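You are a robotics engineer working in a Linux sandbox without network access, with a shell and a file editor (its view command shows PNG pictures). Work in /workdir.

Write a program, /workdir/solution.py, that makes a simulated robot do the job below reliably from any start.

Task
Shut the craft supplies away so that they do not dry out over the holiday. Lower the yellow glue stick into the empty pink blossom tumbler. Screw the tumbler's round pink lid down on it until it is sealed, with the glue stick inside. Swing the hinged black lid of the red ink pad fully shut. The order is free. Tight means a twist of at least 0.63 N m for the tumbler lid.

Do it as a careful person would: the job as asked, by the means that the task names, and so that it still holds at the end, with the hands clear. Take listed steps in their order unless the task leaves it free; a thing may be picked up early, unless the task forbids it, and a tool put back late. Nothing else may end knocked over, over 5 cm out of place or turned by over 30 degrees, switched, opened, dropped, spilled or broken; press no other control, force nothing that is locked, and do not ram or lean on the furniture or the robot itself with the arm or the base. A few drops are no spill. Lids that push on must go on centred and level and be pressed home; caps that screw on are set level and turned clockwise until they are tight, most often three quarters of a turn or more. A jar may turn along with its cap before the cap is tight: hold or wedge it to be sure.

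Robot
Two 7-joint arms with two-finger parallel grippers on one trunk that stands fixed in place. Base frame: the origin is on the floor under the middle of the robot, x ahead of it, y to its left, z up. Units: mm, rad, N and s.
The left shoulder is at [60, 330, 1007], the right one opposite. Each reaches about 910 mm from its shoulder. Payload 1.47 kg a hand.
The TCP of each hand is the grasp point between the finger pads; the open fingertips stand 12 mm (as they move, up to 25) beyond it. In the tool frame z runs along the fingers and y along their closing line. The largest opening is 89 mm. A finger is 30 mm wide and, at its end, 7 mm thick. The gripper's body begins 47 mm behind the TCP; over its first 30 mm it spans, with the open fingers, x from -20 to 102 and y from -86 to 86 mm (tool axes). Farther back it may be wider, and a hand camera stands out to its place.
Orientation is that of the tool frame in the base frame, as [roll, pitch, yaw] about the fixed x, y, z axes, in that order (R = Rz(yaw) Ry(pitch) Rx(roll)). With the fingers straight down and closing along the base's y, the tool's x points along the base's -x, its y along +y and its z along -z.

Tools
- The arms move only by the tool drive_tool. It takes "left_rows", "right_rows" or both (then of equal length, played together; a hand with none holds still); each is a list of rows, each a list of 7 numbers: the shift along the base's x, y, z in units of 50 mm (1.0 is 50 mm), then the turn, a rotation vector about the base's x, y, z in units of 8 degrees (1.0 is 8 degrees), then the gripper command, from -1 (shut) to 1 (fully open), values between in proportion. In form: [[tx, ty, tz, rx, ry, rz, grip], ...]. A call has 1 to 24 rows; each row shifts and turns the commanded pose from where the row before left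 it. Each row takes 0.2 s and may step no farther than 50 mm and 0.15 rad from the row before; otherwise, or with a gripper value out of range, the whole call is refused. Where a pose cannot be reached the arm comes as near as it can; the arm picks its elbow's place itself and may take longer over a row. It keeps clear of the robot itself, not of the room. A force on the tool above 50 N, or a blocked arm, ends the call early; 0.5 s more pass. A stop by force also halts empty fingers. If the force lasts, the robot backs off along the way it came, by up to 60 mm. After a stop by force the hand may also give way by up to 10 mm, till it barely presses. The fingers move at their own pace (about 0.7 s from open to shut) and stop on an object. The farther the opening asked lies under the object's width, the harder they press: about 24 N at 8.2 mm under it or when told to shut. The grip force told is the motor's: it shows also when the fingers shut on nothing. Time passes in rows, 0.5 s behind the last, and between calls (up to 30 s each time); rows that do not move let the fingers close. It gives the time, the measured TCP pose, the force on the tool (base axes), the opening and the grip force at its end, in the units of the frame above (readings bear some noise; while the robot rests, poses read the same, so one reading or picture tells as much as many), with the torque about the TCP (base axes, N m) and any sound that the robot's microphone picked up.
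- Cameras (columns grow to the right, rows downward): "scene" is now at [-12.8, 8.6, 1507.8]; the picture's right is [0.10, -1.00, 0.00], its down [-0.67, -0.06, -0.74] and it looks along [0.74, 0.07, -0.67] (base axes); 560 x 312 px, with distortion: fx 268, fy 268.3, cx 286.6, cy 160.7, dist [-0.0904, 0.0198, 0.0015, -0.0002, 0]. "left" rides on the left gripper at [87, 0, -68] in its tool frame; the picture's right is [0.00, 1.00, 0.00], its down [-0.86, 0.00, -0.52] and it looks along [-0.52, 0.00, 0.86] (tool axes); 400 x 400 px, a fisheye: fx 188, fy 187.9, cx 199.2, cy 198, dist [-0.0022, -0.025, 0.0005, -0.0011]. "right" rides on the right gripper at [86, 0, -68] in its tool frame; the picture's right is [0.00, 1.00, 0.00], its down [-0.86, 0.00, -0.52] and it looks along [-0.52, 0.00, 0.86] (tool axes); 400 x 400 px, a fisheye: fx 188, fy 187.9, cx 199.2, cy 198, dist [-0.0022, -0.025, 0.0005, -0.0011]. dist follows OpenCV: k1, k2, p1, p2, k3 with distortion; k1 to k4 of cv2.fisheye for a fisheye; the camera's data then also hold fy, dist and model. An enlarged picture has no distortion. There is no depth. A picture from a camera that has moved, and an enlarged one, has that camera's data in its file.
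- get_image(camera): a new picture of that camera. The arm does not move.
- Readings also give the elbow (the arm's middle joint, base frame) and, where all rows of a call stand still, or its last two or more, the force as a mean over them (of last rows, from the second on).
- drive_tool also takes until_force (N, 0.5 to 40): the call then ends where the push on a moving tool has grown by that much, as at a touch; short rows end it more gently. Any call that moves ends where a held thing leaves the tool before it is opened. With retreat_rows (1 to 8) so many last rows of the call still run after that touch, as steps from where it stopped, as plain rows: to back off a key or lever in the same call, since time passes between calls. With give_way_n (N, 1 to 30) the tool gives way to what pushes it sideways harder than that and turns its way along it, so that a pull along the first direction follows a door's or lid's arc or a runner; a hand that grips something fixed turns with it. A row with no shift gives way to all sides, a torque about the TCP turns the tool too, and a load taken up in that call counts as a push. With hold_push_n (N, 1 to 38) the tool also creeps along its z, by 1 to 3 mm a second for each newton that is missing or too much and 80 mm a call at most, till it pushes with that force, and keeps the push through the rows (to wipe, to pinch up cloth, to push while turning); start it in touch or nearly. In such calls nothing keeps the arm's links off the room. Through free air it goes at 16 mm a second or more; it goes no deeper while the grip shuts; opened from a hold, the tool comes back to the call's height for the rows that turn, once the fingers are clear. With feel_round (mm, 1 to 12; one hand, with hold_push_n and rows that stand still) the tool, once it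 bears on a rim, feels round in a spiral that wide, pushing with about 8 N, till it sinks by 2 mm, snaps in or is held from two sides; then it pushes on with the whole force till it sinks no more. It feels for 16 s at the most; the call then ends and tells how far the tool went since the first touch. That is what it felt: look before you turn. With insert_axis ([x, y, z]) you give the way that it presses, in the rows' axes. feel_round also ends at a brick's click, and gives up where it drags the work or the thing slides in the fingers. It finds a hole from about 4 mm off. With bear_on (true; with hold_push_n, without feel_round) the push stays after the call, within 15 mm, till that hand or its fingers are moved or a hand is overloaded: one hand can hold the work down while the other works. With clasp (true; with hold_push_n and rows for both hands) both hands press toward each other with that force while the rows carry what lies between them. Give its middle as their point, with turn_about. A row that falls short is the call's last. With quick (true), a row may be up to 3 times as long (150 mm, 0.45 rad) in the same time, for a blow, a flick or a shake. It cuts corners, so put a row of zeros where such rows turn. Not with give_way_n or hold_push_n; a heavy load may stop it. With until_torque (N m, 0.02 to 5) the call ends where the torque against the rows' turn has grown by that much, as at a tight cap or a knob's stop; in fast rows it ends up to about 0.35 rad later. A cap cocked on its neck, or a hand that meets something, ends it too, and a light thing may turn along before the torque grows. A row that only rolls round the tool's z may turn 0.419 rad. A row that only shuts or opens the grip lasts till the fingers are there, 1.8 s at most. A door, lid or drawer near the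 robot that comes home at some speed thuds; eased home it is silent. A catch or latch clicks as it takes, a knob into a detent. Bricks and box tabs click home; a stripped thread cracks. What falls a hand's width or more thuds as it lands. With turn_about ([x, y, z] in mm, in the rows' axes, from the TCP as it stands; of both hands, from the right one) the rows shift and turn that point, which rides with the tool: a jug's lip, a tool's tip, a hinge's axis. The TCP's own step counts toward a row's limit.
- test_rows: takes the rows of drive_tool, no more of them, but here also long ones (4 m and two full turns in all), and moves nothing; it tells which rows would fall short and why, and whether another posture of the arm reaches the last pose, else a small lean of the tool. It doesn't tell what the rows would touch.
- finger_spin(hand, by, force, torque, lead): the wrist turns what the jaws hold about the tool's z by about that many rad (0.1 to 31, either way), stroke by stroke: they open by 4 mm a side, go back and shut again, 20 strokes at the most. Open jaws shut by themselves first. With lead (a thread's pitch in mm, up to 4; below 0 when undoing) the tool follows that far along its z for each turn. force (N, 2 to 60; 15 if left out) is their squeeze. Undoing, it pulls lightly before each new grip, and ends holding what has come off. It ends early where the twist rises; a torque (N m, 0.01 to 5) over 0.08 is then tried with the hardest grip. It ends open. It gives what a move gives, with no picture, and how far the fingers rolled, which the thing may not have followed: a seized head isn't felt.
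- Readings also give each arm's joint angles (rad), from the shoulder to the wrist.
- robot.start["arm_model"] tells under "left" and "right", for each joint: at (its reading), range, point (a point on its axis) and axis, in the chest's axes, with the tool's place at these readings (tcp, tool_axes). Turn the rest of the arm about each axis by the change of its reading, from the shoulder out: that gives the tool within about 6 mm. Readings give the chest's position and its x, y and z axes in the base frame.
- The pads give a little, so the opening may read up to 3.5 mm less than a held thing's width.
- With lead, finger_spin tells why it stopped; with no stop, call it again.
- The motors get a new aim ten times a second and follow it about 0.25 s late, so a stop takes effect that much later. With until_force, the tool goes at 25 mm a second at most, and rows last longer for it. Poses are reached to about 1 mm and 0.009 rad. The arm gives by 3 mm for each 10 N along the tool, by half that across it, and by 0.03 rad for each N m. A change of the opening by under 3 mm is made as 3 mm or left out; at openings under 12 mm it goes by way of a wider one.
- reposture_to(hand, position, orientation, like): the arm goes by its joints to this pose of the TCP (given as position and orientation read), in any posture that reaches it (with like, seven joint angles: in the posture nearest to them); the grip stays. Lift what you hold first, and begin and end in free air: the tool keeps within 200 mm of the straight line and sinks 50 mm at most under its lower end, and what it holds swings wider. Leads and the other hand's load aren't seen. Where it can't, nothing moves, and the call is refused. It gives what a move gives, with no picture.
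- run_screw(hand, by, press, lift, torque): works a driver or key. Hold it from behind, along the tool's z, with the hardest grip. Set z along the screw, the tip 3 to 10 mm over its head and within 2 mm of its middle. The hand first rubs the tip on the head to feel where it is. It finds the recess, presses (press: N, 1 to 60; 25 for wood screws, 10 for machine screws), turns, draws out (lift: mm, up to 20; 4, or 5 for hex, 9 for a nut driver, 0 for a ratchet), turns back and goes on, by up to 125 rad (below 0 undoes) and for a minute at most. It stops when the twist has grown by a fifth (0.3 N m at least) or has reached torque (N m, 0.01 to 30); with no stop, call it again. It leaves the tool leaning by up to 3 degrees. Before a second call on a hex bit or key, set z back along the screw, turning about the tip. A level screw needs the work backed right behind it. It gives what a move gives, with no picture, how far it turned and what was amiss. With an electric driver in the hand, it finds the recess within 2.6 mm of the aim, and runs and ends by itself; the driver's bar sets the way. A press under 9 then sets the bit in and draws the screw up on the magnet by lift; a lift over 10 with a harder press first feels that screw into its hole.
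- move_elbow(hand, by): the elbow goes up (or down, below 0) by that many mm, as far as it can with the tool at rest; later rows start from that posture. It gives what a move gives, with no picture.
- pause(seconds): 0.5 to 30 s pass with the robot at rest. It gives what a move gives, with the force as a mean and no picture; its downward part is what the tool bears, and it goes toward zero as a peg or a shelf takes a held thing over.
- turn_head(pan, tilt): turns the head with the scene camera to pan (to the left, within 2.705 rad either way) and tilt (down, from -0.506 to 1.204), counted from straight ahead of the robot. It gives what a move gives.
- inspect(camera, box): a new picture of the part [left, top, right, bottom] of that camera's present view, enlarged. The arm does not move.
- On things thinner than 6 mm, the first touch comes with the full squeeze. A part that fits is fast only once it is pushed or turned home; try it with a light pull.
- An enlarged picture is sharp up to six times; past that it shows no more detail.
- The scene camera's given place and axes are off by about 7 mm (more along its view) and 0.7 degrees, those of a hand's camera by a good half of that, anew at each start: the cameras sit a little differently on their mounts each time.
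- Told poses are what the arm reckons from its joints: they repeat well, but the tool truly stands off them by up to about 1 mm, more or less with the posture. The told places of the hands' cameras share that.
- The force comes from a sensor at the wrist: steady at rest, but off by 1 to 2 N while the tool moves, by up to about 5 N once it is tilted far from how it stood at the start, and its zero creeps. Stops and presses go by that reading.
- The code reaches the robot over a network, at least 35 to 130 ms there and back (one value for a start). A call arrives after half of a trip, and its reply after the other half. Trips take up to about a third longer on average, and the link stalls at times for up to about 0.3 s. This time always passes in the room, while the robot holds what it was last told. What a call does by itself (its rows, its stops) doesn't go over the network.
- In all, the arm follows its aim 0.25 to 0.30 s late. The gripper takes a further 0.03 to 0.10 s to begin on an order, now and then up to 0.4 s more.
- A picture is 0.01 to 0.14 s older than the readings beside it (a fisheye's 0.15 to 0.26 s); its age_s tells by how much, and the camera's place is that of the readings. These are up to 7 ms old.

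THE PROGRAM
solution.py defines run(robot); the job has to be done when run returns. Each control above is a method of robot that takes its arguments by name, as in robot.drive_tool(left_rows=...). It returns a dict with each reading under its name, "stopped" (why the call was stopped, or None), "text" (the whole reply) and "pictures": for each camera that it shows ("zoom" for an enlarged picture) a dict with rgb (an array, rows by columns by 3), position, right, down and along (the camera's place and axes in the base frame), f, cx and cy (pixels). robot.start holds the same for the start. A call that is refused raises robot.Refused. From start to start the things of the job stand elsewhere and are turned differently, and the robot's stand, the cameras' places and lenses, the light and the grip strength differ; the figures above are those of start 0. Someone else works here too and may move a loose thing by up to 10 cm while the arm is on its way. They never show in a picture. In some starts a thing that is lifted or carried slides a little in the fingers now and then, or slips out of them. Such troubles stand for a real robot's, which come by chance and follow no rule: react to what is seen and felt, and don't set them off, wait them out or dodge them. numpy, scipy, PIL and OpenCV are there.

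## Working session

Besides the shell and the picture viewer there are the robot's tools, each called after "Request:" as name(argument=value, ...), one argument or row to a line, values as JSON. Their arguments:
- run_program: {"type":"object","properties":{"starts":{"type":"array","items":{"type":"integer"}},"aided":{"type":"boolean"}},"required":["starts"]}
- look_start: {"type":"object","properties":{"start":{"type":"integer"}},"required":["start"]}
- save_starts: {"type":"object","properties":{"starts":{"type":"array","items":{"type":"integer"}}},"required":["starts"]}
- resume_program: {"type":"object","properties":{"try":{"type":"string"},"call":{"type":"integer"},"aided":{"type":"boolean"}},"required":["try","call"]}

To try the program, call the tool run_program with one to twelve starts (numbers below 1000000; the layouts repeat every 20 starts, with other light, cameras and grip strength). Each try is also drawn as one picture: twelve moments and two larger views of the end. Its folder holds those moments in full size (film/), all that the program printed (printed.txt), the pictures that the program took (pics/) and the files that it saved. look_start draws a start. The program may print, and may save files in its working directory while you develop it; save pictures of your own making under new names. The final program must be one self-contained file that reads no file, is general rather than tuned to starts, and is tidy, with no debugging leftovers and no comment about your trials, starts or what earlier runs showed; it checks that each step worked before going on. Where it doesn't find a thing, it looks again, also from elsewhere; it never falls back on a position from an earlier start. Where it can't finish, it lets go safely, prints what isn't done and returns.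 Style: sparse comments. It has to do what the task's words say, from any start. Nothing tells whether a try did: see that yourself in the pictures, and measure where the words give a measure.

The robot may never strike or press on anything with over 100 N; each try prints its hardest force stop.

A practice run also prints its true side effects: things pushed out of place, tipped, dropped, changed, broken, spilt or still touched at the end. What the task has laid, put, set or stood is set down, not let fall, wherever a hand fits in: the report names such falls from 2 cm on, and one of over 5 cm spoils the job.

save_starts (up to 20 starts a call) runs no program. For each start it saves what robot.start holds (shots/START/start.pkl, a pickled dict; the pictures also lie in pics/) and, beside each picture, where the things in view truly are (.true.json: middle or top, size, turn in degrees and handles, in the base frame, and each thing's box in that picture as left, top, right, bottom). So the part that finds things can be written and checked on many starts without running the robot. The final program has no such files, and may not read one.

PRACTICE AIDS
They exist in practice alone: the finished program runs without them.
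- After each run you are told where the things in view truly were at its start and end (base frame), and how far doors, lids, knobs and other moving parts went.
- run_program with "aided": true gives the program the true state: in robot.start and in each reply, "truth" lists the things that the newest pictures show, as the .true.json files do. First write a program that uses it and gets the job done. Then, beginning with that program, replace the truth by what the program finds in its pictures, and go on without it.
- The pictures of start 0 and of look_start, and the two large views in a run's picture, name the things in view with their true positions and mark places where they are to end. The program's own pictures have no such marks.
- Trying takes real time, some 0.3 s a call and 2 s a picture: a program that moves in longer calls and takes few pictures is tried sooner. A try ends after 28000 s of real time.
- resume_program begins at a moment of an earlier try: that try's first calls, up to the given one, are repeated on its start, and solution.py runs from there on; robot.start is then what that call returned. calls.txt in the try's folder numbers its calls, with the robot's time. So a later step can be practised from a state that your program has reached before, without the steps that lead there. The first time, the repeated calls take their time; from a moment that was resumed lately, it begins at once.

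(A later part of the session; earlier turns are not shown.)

```bash
cd /workdir && ls -la . dev bak bak/* && wc -l dev/p*.py && cat dev/build.sh
```

```text
.:
total 84
drwxr-xr-x   8 agent agent  4096 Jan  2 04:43 .
drwxr-xr-x  22 root  root   4096 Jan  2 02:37 ..
drwxr-xr-x   4 agent agent  4096 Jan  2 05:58 bak
drwxr-xr-x   2 agent agent  4096 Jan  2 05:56 dev
drwxr-xr-x   2 agent agent  4096 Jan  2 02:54 pics
drwxr-xr-x  67 agent agent  4096 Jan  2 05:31 runs
drwxr-xr-x 162 agent agent  4096 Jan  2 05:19 shots
-rw-r--r--   1 agent agent 51241 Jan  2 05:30 solution.py
drwxr-xr-x   3 agent agent  4096 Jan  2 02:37 start0

bak:
total 16
drwxr-xr-x 4 agent agent 4096 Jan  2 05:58 .
drwxr-xr-x 8 agent agent 4096 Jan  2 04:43 ..
drwxr-xr-x 2 agent agent 4096 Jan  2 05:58 dev2
drwxr-xr-x 2 agent agent 4096 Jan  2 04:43 v1

bak/dev2:
total 220
drwxr-xr-x 2 agent agent  4096 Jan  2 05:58 .
drwxr-xr-x 4 agent agent  4096 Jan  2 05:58 ..
-rw-r--r-- 1 agent agent   655 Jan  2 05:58 a.py
-rw-r--r-- 1 agent agent  5649 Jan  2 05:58 base.py
-rwxr-xr-x 1 agent agent   216 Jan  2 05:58 build.sh
-rw-r--r-- 1 agent agent  1223 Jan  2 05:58 c1.py
-rw-r--r-- 1 agent agent   823 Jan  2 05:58 c2.py
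-rw-r--r-- 1 agent agent   846 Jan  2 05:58 c3.py
-rw-r--r-- 1 agent agent  8135 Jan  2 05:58 collect.py
-rw-r--r-- 1 agent agent  2808 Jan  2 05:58 cover.py
-rw-r--r-- 1 agent agent   641 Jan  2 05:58 data.py
-rw-r--r-- 1 agent agent  1535 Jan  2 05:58 k.py
-rwxr-xr-x 1 agent agent   167 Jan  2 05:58 lg.sh
-rwxr-xr-x 1 agent agent   431 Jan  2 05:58 ls.sh
-rw-r--r-- 1 agent agent  1700 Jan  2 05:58 m1.py
-rw-r--r-- 1 agent agent   889 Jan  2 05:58 m2.py
-rw-r--r-- 1 agent agent   955 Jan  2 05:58 m3.py
-rw-r--r-- 1 agent agent   544 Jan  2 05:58 mont.py
-rw-r--r-- 1 agent agent 12716 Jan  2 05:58 p1_vision.py
-rw-r--r-- 1 agent agent  7486 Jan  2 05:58 p2_arm.py
-rw-r--r-- 1 agent agent 26540 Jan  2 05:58 p3_job.py
-rw-r--r-- 1 agent agent  1164 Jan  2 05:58 shots.py
-rw-r--r-- 1 agent agent   157 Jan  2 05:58 sub.py
-rwxr-xr-x 1 agent agent   453 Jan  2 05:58 sum.sh
-rw-r--r-- 1 agent agent   996 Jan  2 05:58 t1.py
-rw-r--r-- 1 agent agent   864 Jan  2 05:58 t10.py
-rw-r--r-- 1 agent agent   659 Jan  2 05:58 t11.py
-rw-r--r-- 1 agent agent  1870 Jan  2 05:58 t12.py
-rw-r--r-- 1 agent agent   929 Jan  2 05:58 t13.py
-rw-r--r-- 1 agent agent  1000 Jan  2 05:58 t14.py
-rw-r--r-- 1 agent agent  1934 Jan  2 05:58 t15.py
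-rw-r--r-- 1 agent agent  1462 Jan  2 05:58 t16.py
-rw-r--r-- 1 agent agent   938 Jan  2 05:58 t17.py
-rw-r--r-- 1 agent agent   739 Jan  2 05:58 t18.py
-rw-r--r-- 1 agent agent  1106 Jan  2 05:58 t2.py
-rw-r--r-- 1 agent agent  1859 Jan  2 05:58 t3.py
-rw-r--r-- 1 agent agent   932 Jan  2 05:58 t4.py
-rw-r--r-- 1 agent agent   429 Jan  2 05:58 t5.py
-rw-r--r-- 1 agent agent  1539 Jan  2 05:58 t6.py
-rw-r--r-- 1 agent agent  2264 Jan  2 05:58 t7.py
-rw-r--r-- 1 agent agent   521 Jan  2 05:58 t8.py
-rw-r--r-- 1 agent agent   630 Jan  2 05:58 t9.py
-rw-r--r-- 1 agent agent  3544 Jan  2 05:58 trace.py

bak/v1:
total 56
drwxr-xr-x 2 agent agent  4096 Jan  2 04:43 .
drwxr-xr-x 4 agent agent  4096 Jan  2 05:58 ..
-rw-r--r-- 1 agent agent 11492 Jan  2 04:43 p1_vision.py
-rw-r--r-- 1 agent agent  7486 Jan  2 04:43 p2_arm.py
-rw-r--r-- 1 agent agent 24887 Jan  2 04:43 p3_job.py

dev:
total 224
drwxr-xr-x 2 agent agent  4096 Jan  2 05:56 .
drwxr-xr-x 8 agent agent  4096 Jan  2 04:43 ..
-rw-r--r-- 1 agent agent   655 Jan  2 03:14 a.py
-rw-r--r-- 1 agent agent  5649 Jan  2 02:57 base.py
-rwxr-xr-x 1 agent agent   216 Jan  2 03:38 build.sh
-rw-r--r-- 1 agent agent  1223 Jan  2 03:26 c1.py
-rw-r--r-- 1 agent agent   823 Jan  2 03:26 c2.py
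-rw-r--r-- 1 agent agent   846 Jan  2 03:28 c3.py
-rw-r--r-- 1 agent agent  8135 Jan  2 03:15 collect.py
-rw-r--r-- 1 agent agent  2922 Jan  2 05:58 cover.py
-rw-r--r-- 1 agent agent   641 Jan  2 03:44 data.py
-rw-r--r-- 1 agent agent  1535 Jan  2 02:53 k.py
-rwxr-xr-x 1 agent agent   167 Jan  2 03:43 lg.sh
-rwxr-xr-x 1 agent agent   431 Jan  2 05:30 ls.sh
-rw-r--r-- 1 agent agent  1700 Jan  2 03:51 m1.py
-rw-r--r-- 1 agent agent   889 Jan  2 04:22 m2.py
-rw-r--r-- 1 agent agent   955 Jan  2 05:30 m3.py
-rw-r--r-- 1 agent agent   544 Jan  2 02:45 mont.py
-rw-r--r-- 1 agent agent 12941 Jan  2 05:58 p1_vision.py
-rw-r--r-- 1 agent agent  7415 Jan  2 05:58 p2_arm.py
-rw-r--r-- 1 agent agent 28831 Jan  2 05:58 p3_job.py
-rw-r--r-- 1 agent agent  1164 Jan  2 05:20 shots.py
-rw-r--r-- 1 agent agent   157 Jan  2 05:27 sub.py
-rwxr-xr-x 1 agent agent   453 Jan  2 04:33 sum.sh
-rw-r--r-- 1 agent agent   996 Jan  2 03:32 t1.py
-rw-r--r-- 1 agent agent   864 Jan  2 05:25 t10.py
-rw-r--r-- 1 agent agent   659 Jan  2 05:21 t11.py
-rw-r--r-- 1 agent agent  1870 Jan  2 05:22 t12.py
-rw-r--r-- 1 agent agent   929 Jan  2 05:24 t13.py
-rw-r--r-- 1 agent agent  1000 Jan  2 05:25 t14.py
-rw-r--r-- 1 agent agent  1934 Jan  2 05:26 t15.py
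-rw-r--r-- 1 agent agent  1462 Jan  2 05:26 t16.py
-rw-r--r-- 1 agent agent   938 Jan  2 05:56 t17.py
-rw-r--r-- 1 agent agent   739 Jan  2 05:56 t18.py
-rw-r--r-- 1 agent agent  1106 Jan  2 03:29 t2.py
-rw-r--r-- 1 agent agent  1859 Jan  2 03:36 t3.py
-rw-r--r-- 1 agent agent   932 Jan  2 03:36 t4.py
-rw-r--r-- 1 agent agent   429 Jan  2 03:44 t5.py
-rw-r--r-- 1 agent agent  1539 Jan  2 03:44 t6.py
-rw-r--r-- 1 agent agent  2264 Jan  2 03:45 t7.py
-rw-r--r-- 1 agent agent   521 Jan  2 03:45 t8.py
-rw-r--r-- 1 agent agent   630 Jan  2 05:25 t9.py
-rw-r--r-- 1 agent agent  3557 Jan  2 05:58 trace.py
  278 dev/p1_vision.py
  168 dev/p2_arm.py
  591 dev/p3_job.py
 1037 total
#!/bin/bash
# usage: build.sh [extra files...]
cd /workdir && cat dev/p1_vision.py dev/p2_arm.py dev/p3_job.py "$@" > solution.py && python3 -c "import ast;ast.parse(open('solution.py').read())" && wc -l solution.py
```

```bash
cd /workdir && cat dev/p3_job.py
```

```text
Grasp = namedtuple('Grasp', 'arm pose opening')
# What a hand holds: where it was seen, and the pose and opening that it was taken with.
Load = namedtuple('Load', 'sight pose opening')
WIDTHS = {'tumbler': 77.0, 'lid': 86.5, 'stick': 25.0, 'lying stick': 25.0}
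BULK = {'tumbler': (RIM_R, RIM_Z), 'capped tumbler': (44, RIM_Z + 13), 'lid': (44, DESK + LID_H),
        'stick': (13, DESK + STICK_H), 'lying stick': (48, DESK + 25),
        'pad': (70, DESK + 80), 'shut pad': (60, PAD_TOP)}
# How near to a shoulder and how far from it each thing is handled well.
SPANS = {'tumbler': (490, 678), 'lid': (490, 640), 'stick': (570, 770)}
# How high each thing is carried to another place on the desk.
SKIM = {'tumbler': 18.0, 'lid': 32.0, 'stick': 32.0}
OVER_REACH = 700.0
LEANS = np.arange(0, 0.86, 0.05)
HOVER = 65.0
LIFT = RIM_Z - DESK + 20
SEEN = 0.25


def clearance(poses, opening, things):
    """Least gap between the hand, taken as balls, and the things, taken as posts."""
    half = opening / 2
    balls = np.array([(0, s * y, z, r) for s in (1, -1) for y, z, r in
                      ((half + 3, 8, 14), (half + 8, -16, 16), (62, -60, 24), (25, -100, 40))]
                     + [(78, 0, -80, 28), (0, 0, -150, 56), (0, 0, -200, 56), (0, 0, -260, 75)])
    centres = np.array([pose.p + balls[:, :3] @ frame(pose).T for pose in poses])
    gaps = [100.0]
    for thing in things:
        radius, top = BULK[thing.kind]
        aside = np.linalg.norm(centres[..., :2] - thing.xy, axis=-1) - radius
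        gaps.append((np.hypot(np.maximum(aside, 0), np.maximum(centres[..., 2] - top, 0)) - balls[:, 3]).min())
    return min(gaps)


def alike(a, b):
    return np.linalg.norm(a.p - b.p) < 25 and abs(a.yaw - b.yaw) + 3 * abs(a.lean - b.lean) < 0.5


def pose_with(point, offset, yaw, lean):
    """The pose that puts a point of the tool (`offset`, tool axes) on `point`."""
    pose = Pose(np.array(point, float), yaw, lean)
    return moved(pose, -frame(pose) @ offset)


def corner_pose(xy, z, yaw, lean):
    """The pose with the lower corner of the nearly shut fingertips over xy at height z."""
    return pose_with([*xy, z], [-15 if lean > 0.01 else 0, 0, 24.5], yaw, lean)


def aligned(arm, sight):
    """The yaw along a thing's axis that points away from the arm's shoulder."""
    ahead = arm.bearing(sight.xy)
    return ahead + wrap(2 * (sight.yaw - ahead)) / 2


def grasps(arm, sight):
    """Ways for one arm to take a thing from above, as (cost, pose, opening)."""
    ahead = arm.bearing(sight.xy)
    if sight.kind == 'lying stick':
        yaw = aligned(arm, sight)
        # Jaws that come at a slant turn the stick as they shut.
        for slant, nearer, lean in product((0.0, 0.3, -0.3, 0.6, -0.6), (0, 28), np.arange(0, 1.11, 0.1)):
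            pose = corner_pose(sight.xy - nearer * heading(yaw), DESK + 3, yaw + slant, lean)
            yield lean + abs(slant) + 0.01 * nearer, pose, 46 + 55 * abs(slant)
        return
    for turn in np.arange(-2.4, 2.41, 0.3):
        for lean in LEANS[:1 if abs(turn) > 1.0 else None]:
            z, offset, opening = {'tumbler': (RIM_Z - 20 + 4 * lean, 0, WIDE),
                                  'lid': (DESK + 4 + 12.7 * np.cos(lean) + 15 * np.sin(lean), 0, WIDE),
                                  'stick': (DESK + STICK_H - 11, 13, 56.0)}[sight.kind]
            yield lean + 0.1 * abs(turn), pose_with([*sight.xy, z], [0, 0, offset], ahead + turn, lean), opening


def end_grasps(arm, sight):
    """Ways to take the stick by one end, so that the other end can be lowered far."""
    if sight.kind == 'stick':
        yield from (way for way in grasps(arm, sight) if way[1].lean < 0.62)
    elif abs((yaw := aligned(arm, sight)) - arm.bearing(sight.xy)) < 1.1:
        yield abs(yaw - arm.bearing(sight.xy)), corner_pose(sight.xy - 30 * heading(yaw), DESK + 3, yaw, 0.96), 46.0


def entry(arm, stick, grip, xy):
    """The straightest pose in reach with the fingers and the held stick centred over the tumbler at xy."""
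    if stick.kind == 'stick':
        foot, axis = np.r_[stick.xy, DESK], -UP
    else:
        axis = np.r_[heading(grip.yaw), 0]
        foot = np.r_[stick.xy, DESK + STICK_R] + STICK_H / 2 * axis
    foot, axis = (foot - grip.p) @ frame(grip) * [1, 0, 1], axis @ frame(grip)
    across = STICK_R * np.array([axis[2], 0, -axis[0]])
    outline = np.array([[-15, 0, 25], [15, 0, 25], [-15, 0, -24], [15, 0, -24], foot - across, foot + across])
    tilt, options = np.arctan2(axis[0], axis[2]), []
    for lean in np.arange(-0.35, 0.46, 0.025):
        ahead, _, up = frame(Pose(None, 0.0, lean)) @ outline.T
        for turn in np.arange(-2.4, 2.41, 0.3) if np.ptp(ahead) < 60 else ():
            yaw = arm.bearing(xy) + turn
            p = np.r_[xy - (ahead.max() + ahead.min()) / 2 * heading(yaw), RIM_Z + 16 - up[-2:].min()]
            options.append((max(abs(lean), abs(lean + tilt)) + 0.05 * abs(turn), Pose(p, yaw, lean)))
    return next((pose for _, pose in sorted(options, key=lambda o: o[0]) if arm.reaches(pose)), None)


class Job:
    def __init__(self, robot):
        self.robot = robot
        self.right, self.left = Arm(robot, 'right'), Arm(robot, 'left')
        self.arms = (self.right, self.left)
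        self.kinds = {'tumbler': ['tumbler'], 'stick': ['stick', 'lying stick'], 'lid': ['lid'], 'pad': ['pad']}
        self.scene, self.skew, self.things = None, np.zeros(2), {}
        self.trying, self.failed = [], []
        self.pushed_pad, self.turned = None, 0.0

    # Seeing

    def scene_view(self, pan=0.0, tilt=0.85):
        self.robot.turn_head(pan=pan, tilt=tilt)
        pic = self.robot.start['pictures']['scene']
        rows, columns = pic['rgb'].shape[:2]
        box = np.array([pic['cx'], pic['cy']] * 2) + pic['f'] * np.array([-0.52, -0.29, 0.52, 0.29])
        box = [int(v) for v in np.clip(box, 0, [columns, rows] * 2)]
        zoom = self.robot.inspect(camera='scene', box=box)['pictures']['zoom']
        return View(zoom, mount=np.r_[self.skew, np.zeros(4)])

    def other_views(self):
        self.clear_hands()
        for pan, tilt in ((0.35, 0.9), (-0.35, 0.9), (0.0, 0.65)):
            yield self.scene_view(pan, tilt)
        for arm in self.arms:
            arm.move(Pose(np.array([620.0, 60 * arm.side, 1040]), -0.3 * arm.side, 0.5))
            view = arm.view()
            arm.park()
            yield view

    def spot(self, view, name):
        """A thing, if it shows anywhere within reach."""
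        if name != 'tumbler' and self.things['tumbler']:
            view.ignore_tumbler(self.things['tumbler'].xy)
        for kind in self.kinds[name]:
            sight = view.find(kind, np.array([660.0, 0]), (300, 520), 4.0)
            if sight.score > SEEN:
                return sight
        return None

    def survey(self):
        self.clear_hands()
        self.scene = self.scene_view()
        for name in self.kinds:
            self.things[name] = self.spot(self.scene, name)
        if self.things['pad'] is None and self.pushed_pad:
            sight = self.scene.find('shut pad', self.pushed_pad.xy, 120, 4.0)
            self.things['pad'] = sight if sight.score > SEEN else None
        if self.things['tumbler'] and self.things['tumbler'].kind == 'capped tumbler':
            self.things['lid'] = None

    def need(self, name):
        """The rough place of a thing, looking from elsewhere if the survey missed it."""
        if self.things[name] is None:
            self.things[name] = next(filter(None, (self.spot(v, name) for v in self.other_views())), None)
        if self.things[name] is None:
            raise Trouble(f'the {name} is nowhere to be seen')
        return self.things[name]

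    def others(self, name):
        return [t for n, t in self.things.items() if t and n != name]

    def look(self, arm, name, close=False):
        """Find a thing again in a hand's camera, round ones to the millimetre."""
        near = self.things[name]
        kinds = self.kinds[name] if name == 'stick' else [TOPS.get(near.kind, near.kind)]
        view = arm.view(close)
        sight = max((view.find(kind, near.xy, 60 if close else 110) for kind in kinds),
                    key=lambda s: s.score * (1.3 if s.kind == near.kind else 1))
        if sight.score < SEEN:
            raise Trouble(f'the {name} is not where it was seen')
        if sight.kind in CIRCLES:
            xy, _, agree = fit_circle([(view, view.outline(sight))], sight, view.mount)
            if agree < 0.4:
                raise Trouble(f'the outline of the {name} is unclear')
            sight = near._replace(xy=xy)
        self.things[name] = sight
        return sight

    def calibrate(self, arm):
        """Learn how the camera sits on the hand by rolling it over the tumbler."""
        tumbler, base, looks = self.things['tumbler'], arm.pose, []
        for roll in (1.5, -1.5, 0.0):
            arm.move(base._replace(roll=roll))
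            view = arm.view(close=True)
            sight = view.find(TOPS[tumbler.kind], tumbler.xy, 30)
            looks.append((view, view.outline(sight)))
        _, mount, agree = fit_circle(looks, sight, np.zeros(6), calibrate=True)
        if agree < 0.5 or np.linalg.norm(mount[:3]) > 18:
            raise Trouble('the views of the tumbler disagree')
        arm.mount = mount

    def close_in(self, name, plan, arm):
        """Hover over a thing until two looks agree on its place, and give the grasp for it."""
        rough = self.things[name]
        _, pose, arm.opening = plan(rough, [arm])
        self.trying = [(arm, pose)]
        arm.fly(at_height(backed(pose, HOVER), TRAVEL_Z))
        sight = self.look(arm, name)
        off = sight.xy - rough.xy
        if sight.kind == rough.kind != 'lying stick' and np.linalg.norm(off) > 22:
            if np.linalg.norm(self.skew + off) < 45:
                self.skew = self.skew + off
            raise Trouble(f'the {name} is not where it was seen')
        for _ in range(4):
            _, pose, arm.opening = plan(sight, [arm])
            hover = backed(pose, HOVER)
            if abs(hover.yaw - arm.pose.yaw) + abs(hover.lean - arm.pose.lean) > 0.15:
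                arm.fly(at_height(hover, TRAVEL_Z))
            arm.move(at_height(hover, max(arm.pose.p[2], hover.p[2])), hover, until_force=10.0)
            if name == 'tumbler' and arm.mount is None:
                self.calibrate(arm)
            last, sight = sight, self.look(arm, name, close=name != 'pad')
            if sight.kind != last.kind:
                arm.move(at_height(hover, TRAVEL_Z))
            elif np.linalg.norm(sight.xy - last.xy) < (7 if name == 'stick' else 4):
                return Grasp(arm, moved(pose, np.r_[sight.xy - last.xy, 0]), arm.opening)
        raise Trouble(f'the {name} does not stay in one place')

    # Handling

    def planner(self, name, ways=grasps, then=lambda arm, sight, pose: True, others=None):
        """Chooses the clearest grasp after which the work can go on, as `then` tells."""
        def plan(sight, arms):
            best, least = None, np.inf
            for arm in arms:
                for cost, pose, opening in ways(arm, sight):
                    failures = sum(a is arm and alike(p, pose) for a, p in self.failed)
                    cost += 0.2 * failures + 0.02 * arm.side + 0.15 * (arm.mount is None and name in ('tumbler', 'lid'))
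                    hover = backed(pose, HOVER)
                    if cost < least and failures < 3 and arm.reaches(pose, at_height(hover, TRAVEL_Z)):
                        gap = clearance([pose, hover], opening, others or self.others(name))
                        cost += 0.03 * max(0, 20 - gap)
                        if gap > 0 and cost < least and then(arm, sight, pose):
                            best, least = Grasp(arm, pose, opening), cost
            if best is None:
                raise OutOfReach(f'no hand can get at the {name}')
            return best
        return plan

    def approach(self, name, plan, arms):
        """Close in on a thing with the best arm, the other one out of the way."""
        arm = plan(self.need(name), arms).arm
        self.clear_hands(but=arm)
        return self.close_in(name, plan, arm)

    def take(self, name, grasp):
        arm, pose, opening = grasp
        sight = self.things[name]
        arm.move(backed(pose, 45))
        if not arm.ease_in(pose, 2.5, tries=6 if name == 'lid' else 1):
            raise Trouble(f'the fingers met the {name} too early')
        if abs(arm.fingers(0.0) - WIDTHS[sight.kind]) > 4:
            arm.fingers(opening)
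            raise Trouble(f'the {name} is not between the fingers')
        arm.load = Load(sight, arm.pose._replace(p=arm.read('position')), opening)
        self.trying = []

    @staticmethod
    def let_go(arm, opening):
        arm.fingers(opening)
        arm.load = None

    def set_down(self, arm, pose):
        """Carry the held thing level to above `pose`, lower it on to the desk and open."""
        arm.move(at_height(pose, arm.pose.p[2]), step=20.0)
        if not arm.touch(moved(pose, -10 * UP), 3.0):
            raise Trouble('there is nothing to set the thing down on')
        self.let_go(arm, arm.load.opening)

    def free_places(self, name, misfit):
        """Bare places on the desk with a free way from a thing to them, the best first."""
        thing = self.things[name]
        radius, top = BULK[thing.kind]
        grid = np.moveaxis(np.mgrid[300:960:5.0, -450:450:5.0], 0, -1)
        bare = self.scene.colour('wood', grid, DESK)
        hidden = (thing.xy - self.scene.place[:2]) * (top - DESK) / (self.scene.place[2] - top)
        bare[off_way(grid, thing.xy, thing.xy + hidden) < radius + 20] = 1
        # The desk's front shows below its edge, so the patch reaches further towards the robot.
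        side = int(radius + 10) // 5
        bare = cv2.blur(bare, (2 * side + 1, 2 * side + 11), anchor=(side, side + 10))
        grid, bare = grid[::3, ::3], bare[::3, ::3]
        cost = np.linalg.norm(grid - thing.xy, axis=-1) + 10 * misfit(grid) + 4000 * np.maximum(0.98 - bare, 0)
        for other in self.others(name):
            if BULK[other.kind][1] > DESK + SKIM[name] - 5:
                room = min(radius + BULK[other.kind][0] + 15, np.linalg.norm(other.xy - thing.xy))
                cost += 30 * np.maximum(room - off_way(other.xy, thing.xy, grid), 0)
        return grid[bare > 0.9][cost[bare > 0.9].argsort()[:40]]

    def awkward(self, name, arm, xy, spare):
        """By how many mm a thing at xy is too far, too near or too crowded for an arm to work on."""
        bounds = [(arm.distance(xy), *SPANS[name])]
        if name == 'tumbler':
            bounds.append((self.left.distance(xy), 540, 830))
        # A lying stick is taken from low down, so the way to it has to be free too.
        wrist = xy + (0.5 if name == 'stick' else 0) * (arm.shoulder[:2] - xy)
        bounds += [(off_way(t.xy, wrist, xy), BULK[t.kind][0] + (75 if name == 'tumbler' else 95), np.inf)
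                   for t in self.others(name)]
        return sum(np.maximum(np.maximum(low - d, d - high) + spare, 0) for d, low, high in bounds)

    def shift(self, name, misfit, worker=None):
        """Carry a thing just above the desk to a place that fits; turn a lying stick towards `worker`."""
        def goal(sight, pose):
            turn = worker.bearing(place) - pose.yaw if sight.kind == 'lying stick' else 0.0
            offset = Rotation.from_rotvec(turn * UP).apply(pose.p - np.r_[sight.xy, 0])
            return Pose(np.r_[place, 0] + offset, pose.yaw + turn, pose.lean)

        def carried(arm, sight, pose):
            way = [moved(p, SKIM[name] * UP) for p in between(pose, goal(sight, pose), 8)]
            return arm.reaches(*way) and clearance(way + [goal(sight, pose)], 46.0, self.others(name)) > 0

        for place in self.free_places(name, misfit):
            try:
                grasp = self.approach(name, self.planner(name, grasps, carried), self.arms)
            except OutOfReach:
                continue
            self.take(name, grasp)
            grasp.arm.move(moved(grasp.pose, SKIM[name] * UP))
            self.set_down(grasp.arm, goal(self.things[name], grasp.pose))
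            return True
        return False

    def make_room(self, name):
        """Shift the tumbler out of the way of the hand that is to take a thing."""
        low = [t for t in self.others(name) if t is not self.things['tumbler']]
        _, pose, _ = self.planner(name, others=low)(self.things[name], self.arms)
        wrist = backed(pose, 330).p[:2]
        self.shift('tumbler', lambda xy: np.maximum(160 - off_way(xy, wrist, pose.p[:2]), 0) + self.too_far(xy, 16))

    def unhandy(self, xy, spare):
        return self.awkward('tumbler', self.right, xy, spare)

    def too_far(self, xy, spare):
        """By how many mm the tumbler at xy is too far for either hand to put the stick in."""
        return np.maximum(np.minimum(self.right.distance(xy), self.left.distance(xy)) - OVER_REACH + spare, 0)

    def get_at(self, name, plan, arms):
        """The grasp for a thing; where there is none, shift the thing or the tumbler and begin again."""
        try:
            return self.approach(name, plan, arms)
        except OutOfReach:
            workers = [arm for arm in arms if arm.distance(self.things['tumbler'].xy) < OVER_REACH + 8]
        misfits = {arm: partial(self.awkward, name, arm, spare=16) for arm in workers}
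        ranked = sorted(workers, key=lambda arm: min(misfits[arm](self.free_places(name, misfits[arm])), default=1e3))
        if not any(self.shift(name, misfits[arm], arm) for arm in ranked):
            self.make_room(name)
        raise Trouble(f'room had to be made for taking the {name}')

    def ready_tumbler(self, misfit):
        """Have the tumbler where it fits the work, and measure it there."""
        for spare in (0, -8):
            tumbler = self.need('tumbler')
            if tumbler.kind == 'tumbler' and misfit(tumbler.xy, spare) > 0:
                self.shift('tumbler', lambda xy: misfit(xy, 16))
                self.survey()
                self.need('tumbler')
            elif spare:
                return tumbler
            self.measure_tumbler()
        return self.things['tumbler']

    def measure_tumbler(self):
        def over(arm, sight):
            for turn, lean in product((0.0, 0.6, -0.6), LEANS):
                yield lean + 0.2 * abs(turn), Pose(np.r_[sight.xy, RIM_Z - 8], arm.bearing(sight.xy) + turn, lean), WIDE

        self.close_in('tumbler', self.planner('tumbler', over), self.right)
        self.trying = []
        return self.things['tumbler']

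    def clear_hands(self, but=None):
        """Put back whatever is held, let go and park."""
        for arm in self.arms:
            if arm is but:
                continue
            if arm.load and arm.read('width') > 15:
                self.put_back(arm)
            if arm.opening < 15:
                self.let_go(arm, arm.load.opening if arm.load else WIDE)
            arm.park()

    def put_back(self, arm):
        sight, pose, _ = arm.load
        if sight.kind == 'tumbler' or arm.pose.p[2] < pose.p[2] + 20:
            pose = at_height(arm.pose, pose.p[2])
        else:
            arm.touch(at_height(arm.pose, max(arm.pose.p[2], pose.p[2] + LIFT) + 1), 20.0)
        self.set_down(arm, pose)

    # The ink pad

    def shut_pad(self):
        def behind(arm, sight):
            yaw = aligned(arm, sight)
            for lean in LEANS[:None if np.cos(yaw - sight.yaw) > 0 else 1]:
                yield lean, corner_pose(sight.xy - 10 * heading(sight.yaw), DESK + 50, yaw, lean), 36.0

        def tip_at(pose, along, z):
            return moved(pose, np.r_[(along + 10) * heading(self.things['pad'].yaw), z - 50])

        def sweep(pose):
            start = PAD_HINGE + 32 + 32 * np.tan(pose.lean) + (15 if pose.lean < 0.01 else 0)
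            return [tip_at(pose, start, 100), tip_at(pose, start, 50), tip_at(pose, -14 if pose.lean < 0.01 else -22, 50)]

        self.survey()
        plan = self.planner('pad', behind, lambda arm, sight, pose: arm.reaches(*sweep(pose)))
        arm, pose, _ = self.approach('pad', plan, self.arms)
        pad = self.things['pad']
        above, low, front = sweep(pose)
        if pad.kind == 'pad':
            arm.move(at_height(above, max(above.p[2], arm.pose.p[2])), above)
            if arm.touch(low, 5.0):
                raise Trouble('the fingers met the lid of the ink pad')
            self.pushed_pad = pad
        clicks = arm.clicks
        arm.move(front, step=12.0)
        if not arm.touch(at_height(front, front.p[2] - 44), 8.0):
            raise Trouble('the lid of the ink pad was not under the fingers')
        for force in (16.0, 26.0, 36.0):
            if arm.clicks > clicks or not arm.touch(moved(arm.pose, -30 * UP), force):
                break
        arm.move(backed(pose, HOVER))
        if arm.view().find('pad', pad.xy, 60).score > 0.1:
            raise Trouble('the ink pad is still open')
        self.trying = []

    # The glue stick

    def stick_shows_inside(self):
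        """Look straight down into the tumbler, whose steel lining the stick tints yellow."""
        arm, xy = self.right, self.things['tumbler'].xy
        poses = [pose_with([*xy, TRAVEL_Z + 68], [86, 0, -68], arm.bearing(xy), lean) for lean in LEANS[:10]]
        arm.opening = WIDE
        arm.fly(next(filter(arm.reaches, poses), poses[-1]))
        view = arm.view()
        mouth = view.find('mouth', xy, 20)
        if mouth.score < SEEN:
            raise Trouble('the tumbler is not where it was seen')
        return (view.sample(view.blue, (mouth.xy + ring(0, 30))[None], RIM_Z) < -0.05).mean() > 0.1

    def stow_stick(self):
        self.survey()
        if self.things['stick'] is None:
            self.need('tumbler')
            self.measure_tumbler()
            if self.stick_shows_inside():
                return
        standing = self.need('stick').kind == 'stick'
        xy = self.ready_tumbler(self.unhandy if standing else self.too_far).xy
        plan = self.planner('stick', end_grasps, lambda arm, sight, pose: (
            arm.reaches(at_height(pose, RIM_Z + 115)) and entry(arm, sight, pose, xy)))
        arm, _, _ = grasp = self.get_at('stick', plan, self.arms)
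        self.take('stick', grasp)
        over = entry(arm, arm.load.sight, arm.load.pose, xy)
        if over is None:
            raise Trouble('the stick cannot be brought over the tumbler')
        way = [at_height(arm.pose, over.p[2]), over]
        if not arm.reaches(*between(*way, 8)):
            # The hand turns nearer to the shoulder.
            turned = moved(over, np.r_[min(630 - arm.distance(xy), 0) * heading(arm.bearing(xy)), 0])
            way[1:1] = [way[0]._replace(p=turned.p), turned]
        arm.move(*way)
        mouth = arm.view().find('mouth', xy, 60)
        if mouth.score < 0.25 or np.linalg.norm(mouth.xy - xy) > 12:
            raise Trouble('the tumbler is not under the stick')
        if not arm.ease_in(moved(over, -28 * UP), 0.005, tries=1):
            raise Trouble('the stick met the rim')
        arm.move(at_height(over, RIM_Z + 5))
        arm.touch(at_height(over, RIM_Z - 40), 3.0)
        arm.move(moved(arm.pose, 2 * UP))
        self.let_go(arm, 30.0)
        arm.move(at_height(arm.pose, TRAVEL_Z), step=25.0)
        self.clear_hands(but=self.right)
        if not self.stick_shows_inside():
            raise Trouble('the stick does not show in the tumbler')

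    # The lid

    def hold_tumbler(self):
        arm, xy, others = self.left, self.things['tumbler'].xy, self.others('tumbler')
        options = [pose_with([*xy, DESK + 57], [0, 0, 5], arm.bearing(xy) + turn, np.pi / 2)
                   for turn in (0.35, 0.15, 0.55, 0.0)]
        hold = max(options, key=lambda p: min(10, clearance([p, backed(p, 55), backed(p, 110)], WIDE, others)))
        self.clear_hands()
        arm.reposture(Pose(np.array([560.0, 150, 1050]), 0.1, np.pi / 2), [0.6, 0.5, 0.1, 1.9, -2.6, 1.2, 2.8])
        out = backed(hold, 110)
        arm.move(at_height(out, 1000), out, backed(hold, 60), step=35.0)
        if arm.touch(hold, 4.0) > 3 or abs(arm.fingers(0.0) - 71) > 4:
            raise Trouble('the left hand did not get hold of the tumbler')

    def lay_lid(self, plan):
        arm, xy = self.right, self.things['tumbler'].xy
        self.take('lid', self.close_in('lid', plan, arm))
        self.kinds['tumbler'] = ['capped tumbler', 'tumbler']
        lid, pose, _ = arm.load
        # Shutting centres the lid between the fingers, but not along their width.
        ahead = heading(pose.yaw)
        over = moved(pose, np.r_[xy - pose.p[:2] - ahead * (ahead @ (lid.xy - pose.p[:2])), LIFT])
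        arm.move(at_height(arm.pose, over.p[2]), over)
        if not arm.ease_in(moved(over, -36 * UP), 14.0, tries=12):
            raise Trouble('the lid does not go over the neck')
        self.let_go(arm, WIDE)
        self.turned = 0.0
        arm.move(backed(arm.pose, 40), step=15.0)

    def grip_lid(self, xy, z):
        """Take the lid on the tumbler with the wrist wound back; give the idle torque reading."""
        arm = self.right
        above = Pose(np.r_[xy, RIM_Z + 42], arm.bearing(xy) + 2.6, 0.0)
        arm.move(at_height(arm.pose, max(arm.pose.p[2], above.p[2])), step=15.0)
        arm.move(above)
        if not arm.ease_in(at_height(above, z), 2.5, tries=6):
            raise Trouble('the fingers do not get round the lid')
        idle = arm.rest()[1, 2]
        if abs(arm.fingers(0.0) - WIDTHS['lid']) > 2.5:
            raise Trouble('the lid is not between the fingers')
        return idle

    def turn_lid(self):
        """Turn clockwise under a light push for one stroke; tell if the twist rose."""
        arm, start = self.right, self.right.pose.yaw
        step = 0.1 if self.turned < 1 else 0.05
        count = int((start - arm.bearing(arm.pose.p) + 1.9) / step)
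        stopped = arm.play([arm.row(turn=-step * UP)] * count, hold_push_n=6.0, until_torque=0.25)
        arm.resync()
        self.turned += start - arm.pose.yaw
        return bool(stopped)

    def tighten_lid(self, idle):
        """Turn on in small steps, pressing the tumbler to the desk, until well past tight; give the twist."""
        arm, twist = self.right, 0.0
        end = max(arm.pose.yaw - 1.2, arm.bearing(arm.pose.p) - 2.8)
        while twist < 1.32 * TIGHT and arm.pose.yaw > end:
            arm.twist(-0.035, hold_push_n=12.0)
            twist = max(twist, arm.read('ft_torque')[2] - idle)
        return twist

    def screw_lid(self):
        arm, xy, z = self.right, self.things['tumbler'].xy, RIM_Z + 6
        for _ in range(6):
            idle = self.grip_lid(xy, z)
            if self.turn_lid():
                if self.turned < np.pi:
                    arm.twist(arm.bearing(xy) + 2.8 - arm.pose.yaw)
                    self.turned = 0.0
                elif (twist := self.tighten_lid(idle)) > 1.08 * TIGHT:
                    arm.fingers(WIDE)
                    print(f'The lid took {np.degrees(self.turned):.0f} degrees and {twist:.2f} N m.')
                    return
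            arm.fingers(WIDE)
            xy, z = arm.pose.p[:2], RIM_Z + 3
        raise Trouble('the lid does not get tight')

    def seal(self):
        self.survey()
        tumbler = self.ready_tumbler(self.unhandy)
        plan = self.planner('lid', grasps, lambda arm, sight, pose: arm.reaches(
            moved(pose, LIFT * UP), moved(pose, np.r_[tumbler.xy - sight.xy, LIFT])))
        if tumbler.kind == 'tumbler':
            self.get_at('lid', plan, [self.right])
            self.trying = []
        self.hold_tumbler()
        if self.measure_tumbler().kind == 'tumbler':
            self.lay_lid(plan)
        self.screw_lid()
        self.survey()
        if self.need('tumbler').kind != 'capped tumbler':
            raise Trouble('the lid does not show on the tumbler')

    def attempt(self, step, tries=12):
        for _ in range(tries):
            try:
                step()
                return True
            except (Trouble, self.robot.Refused) as trouble:
                print(f'{step.__name__}: {trouble}')
                self.failed, self.trying = self.failed + self.trying, []
        return False


def run(robot):
    job = Job(robot)
    done = {'shutting the ink pad': job.attempt(job.shut_pad),
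            'stowing the glue stick': job.attempt(job.stow_stick)}
    done['sealing the tumbler'] = done['stowing the glue stick'] and job.attempt(job.seal)
    done['clearing the hands'] = job.attempt(job.clear_hands)
    missing = [name for name, ok in done.items() if not ok]
    print('Not done: ' + ', '.join(missing) if missing else 'All done.')
```

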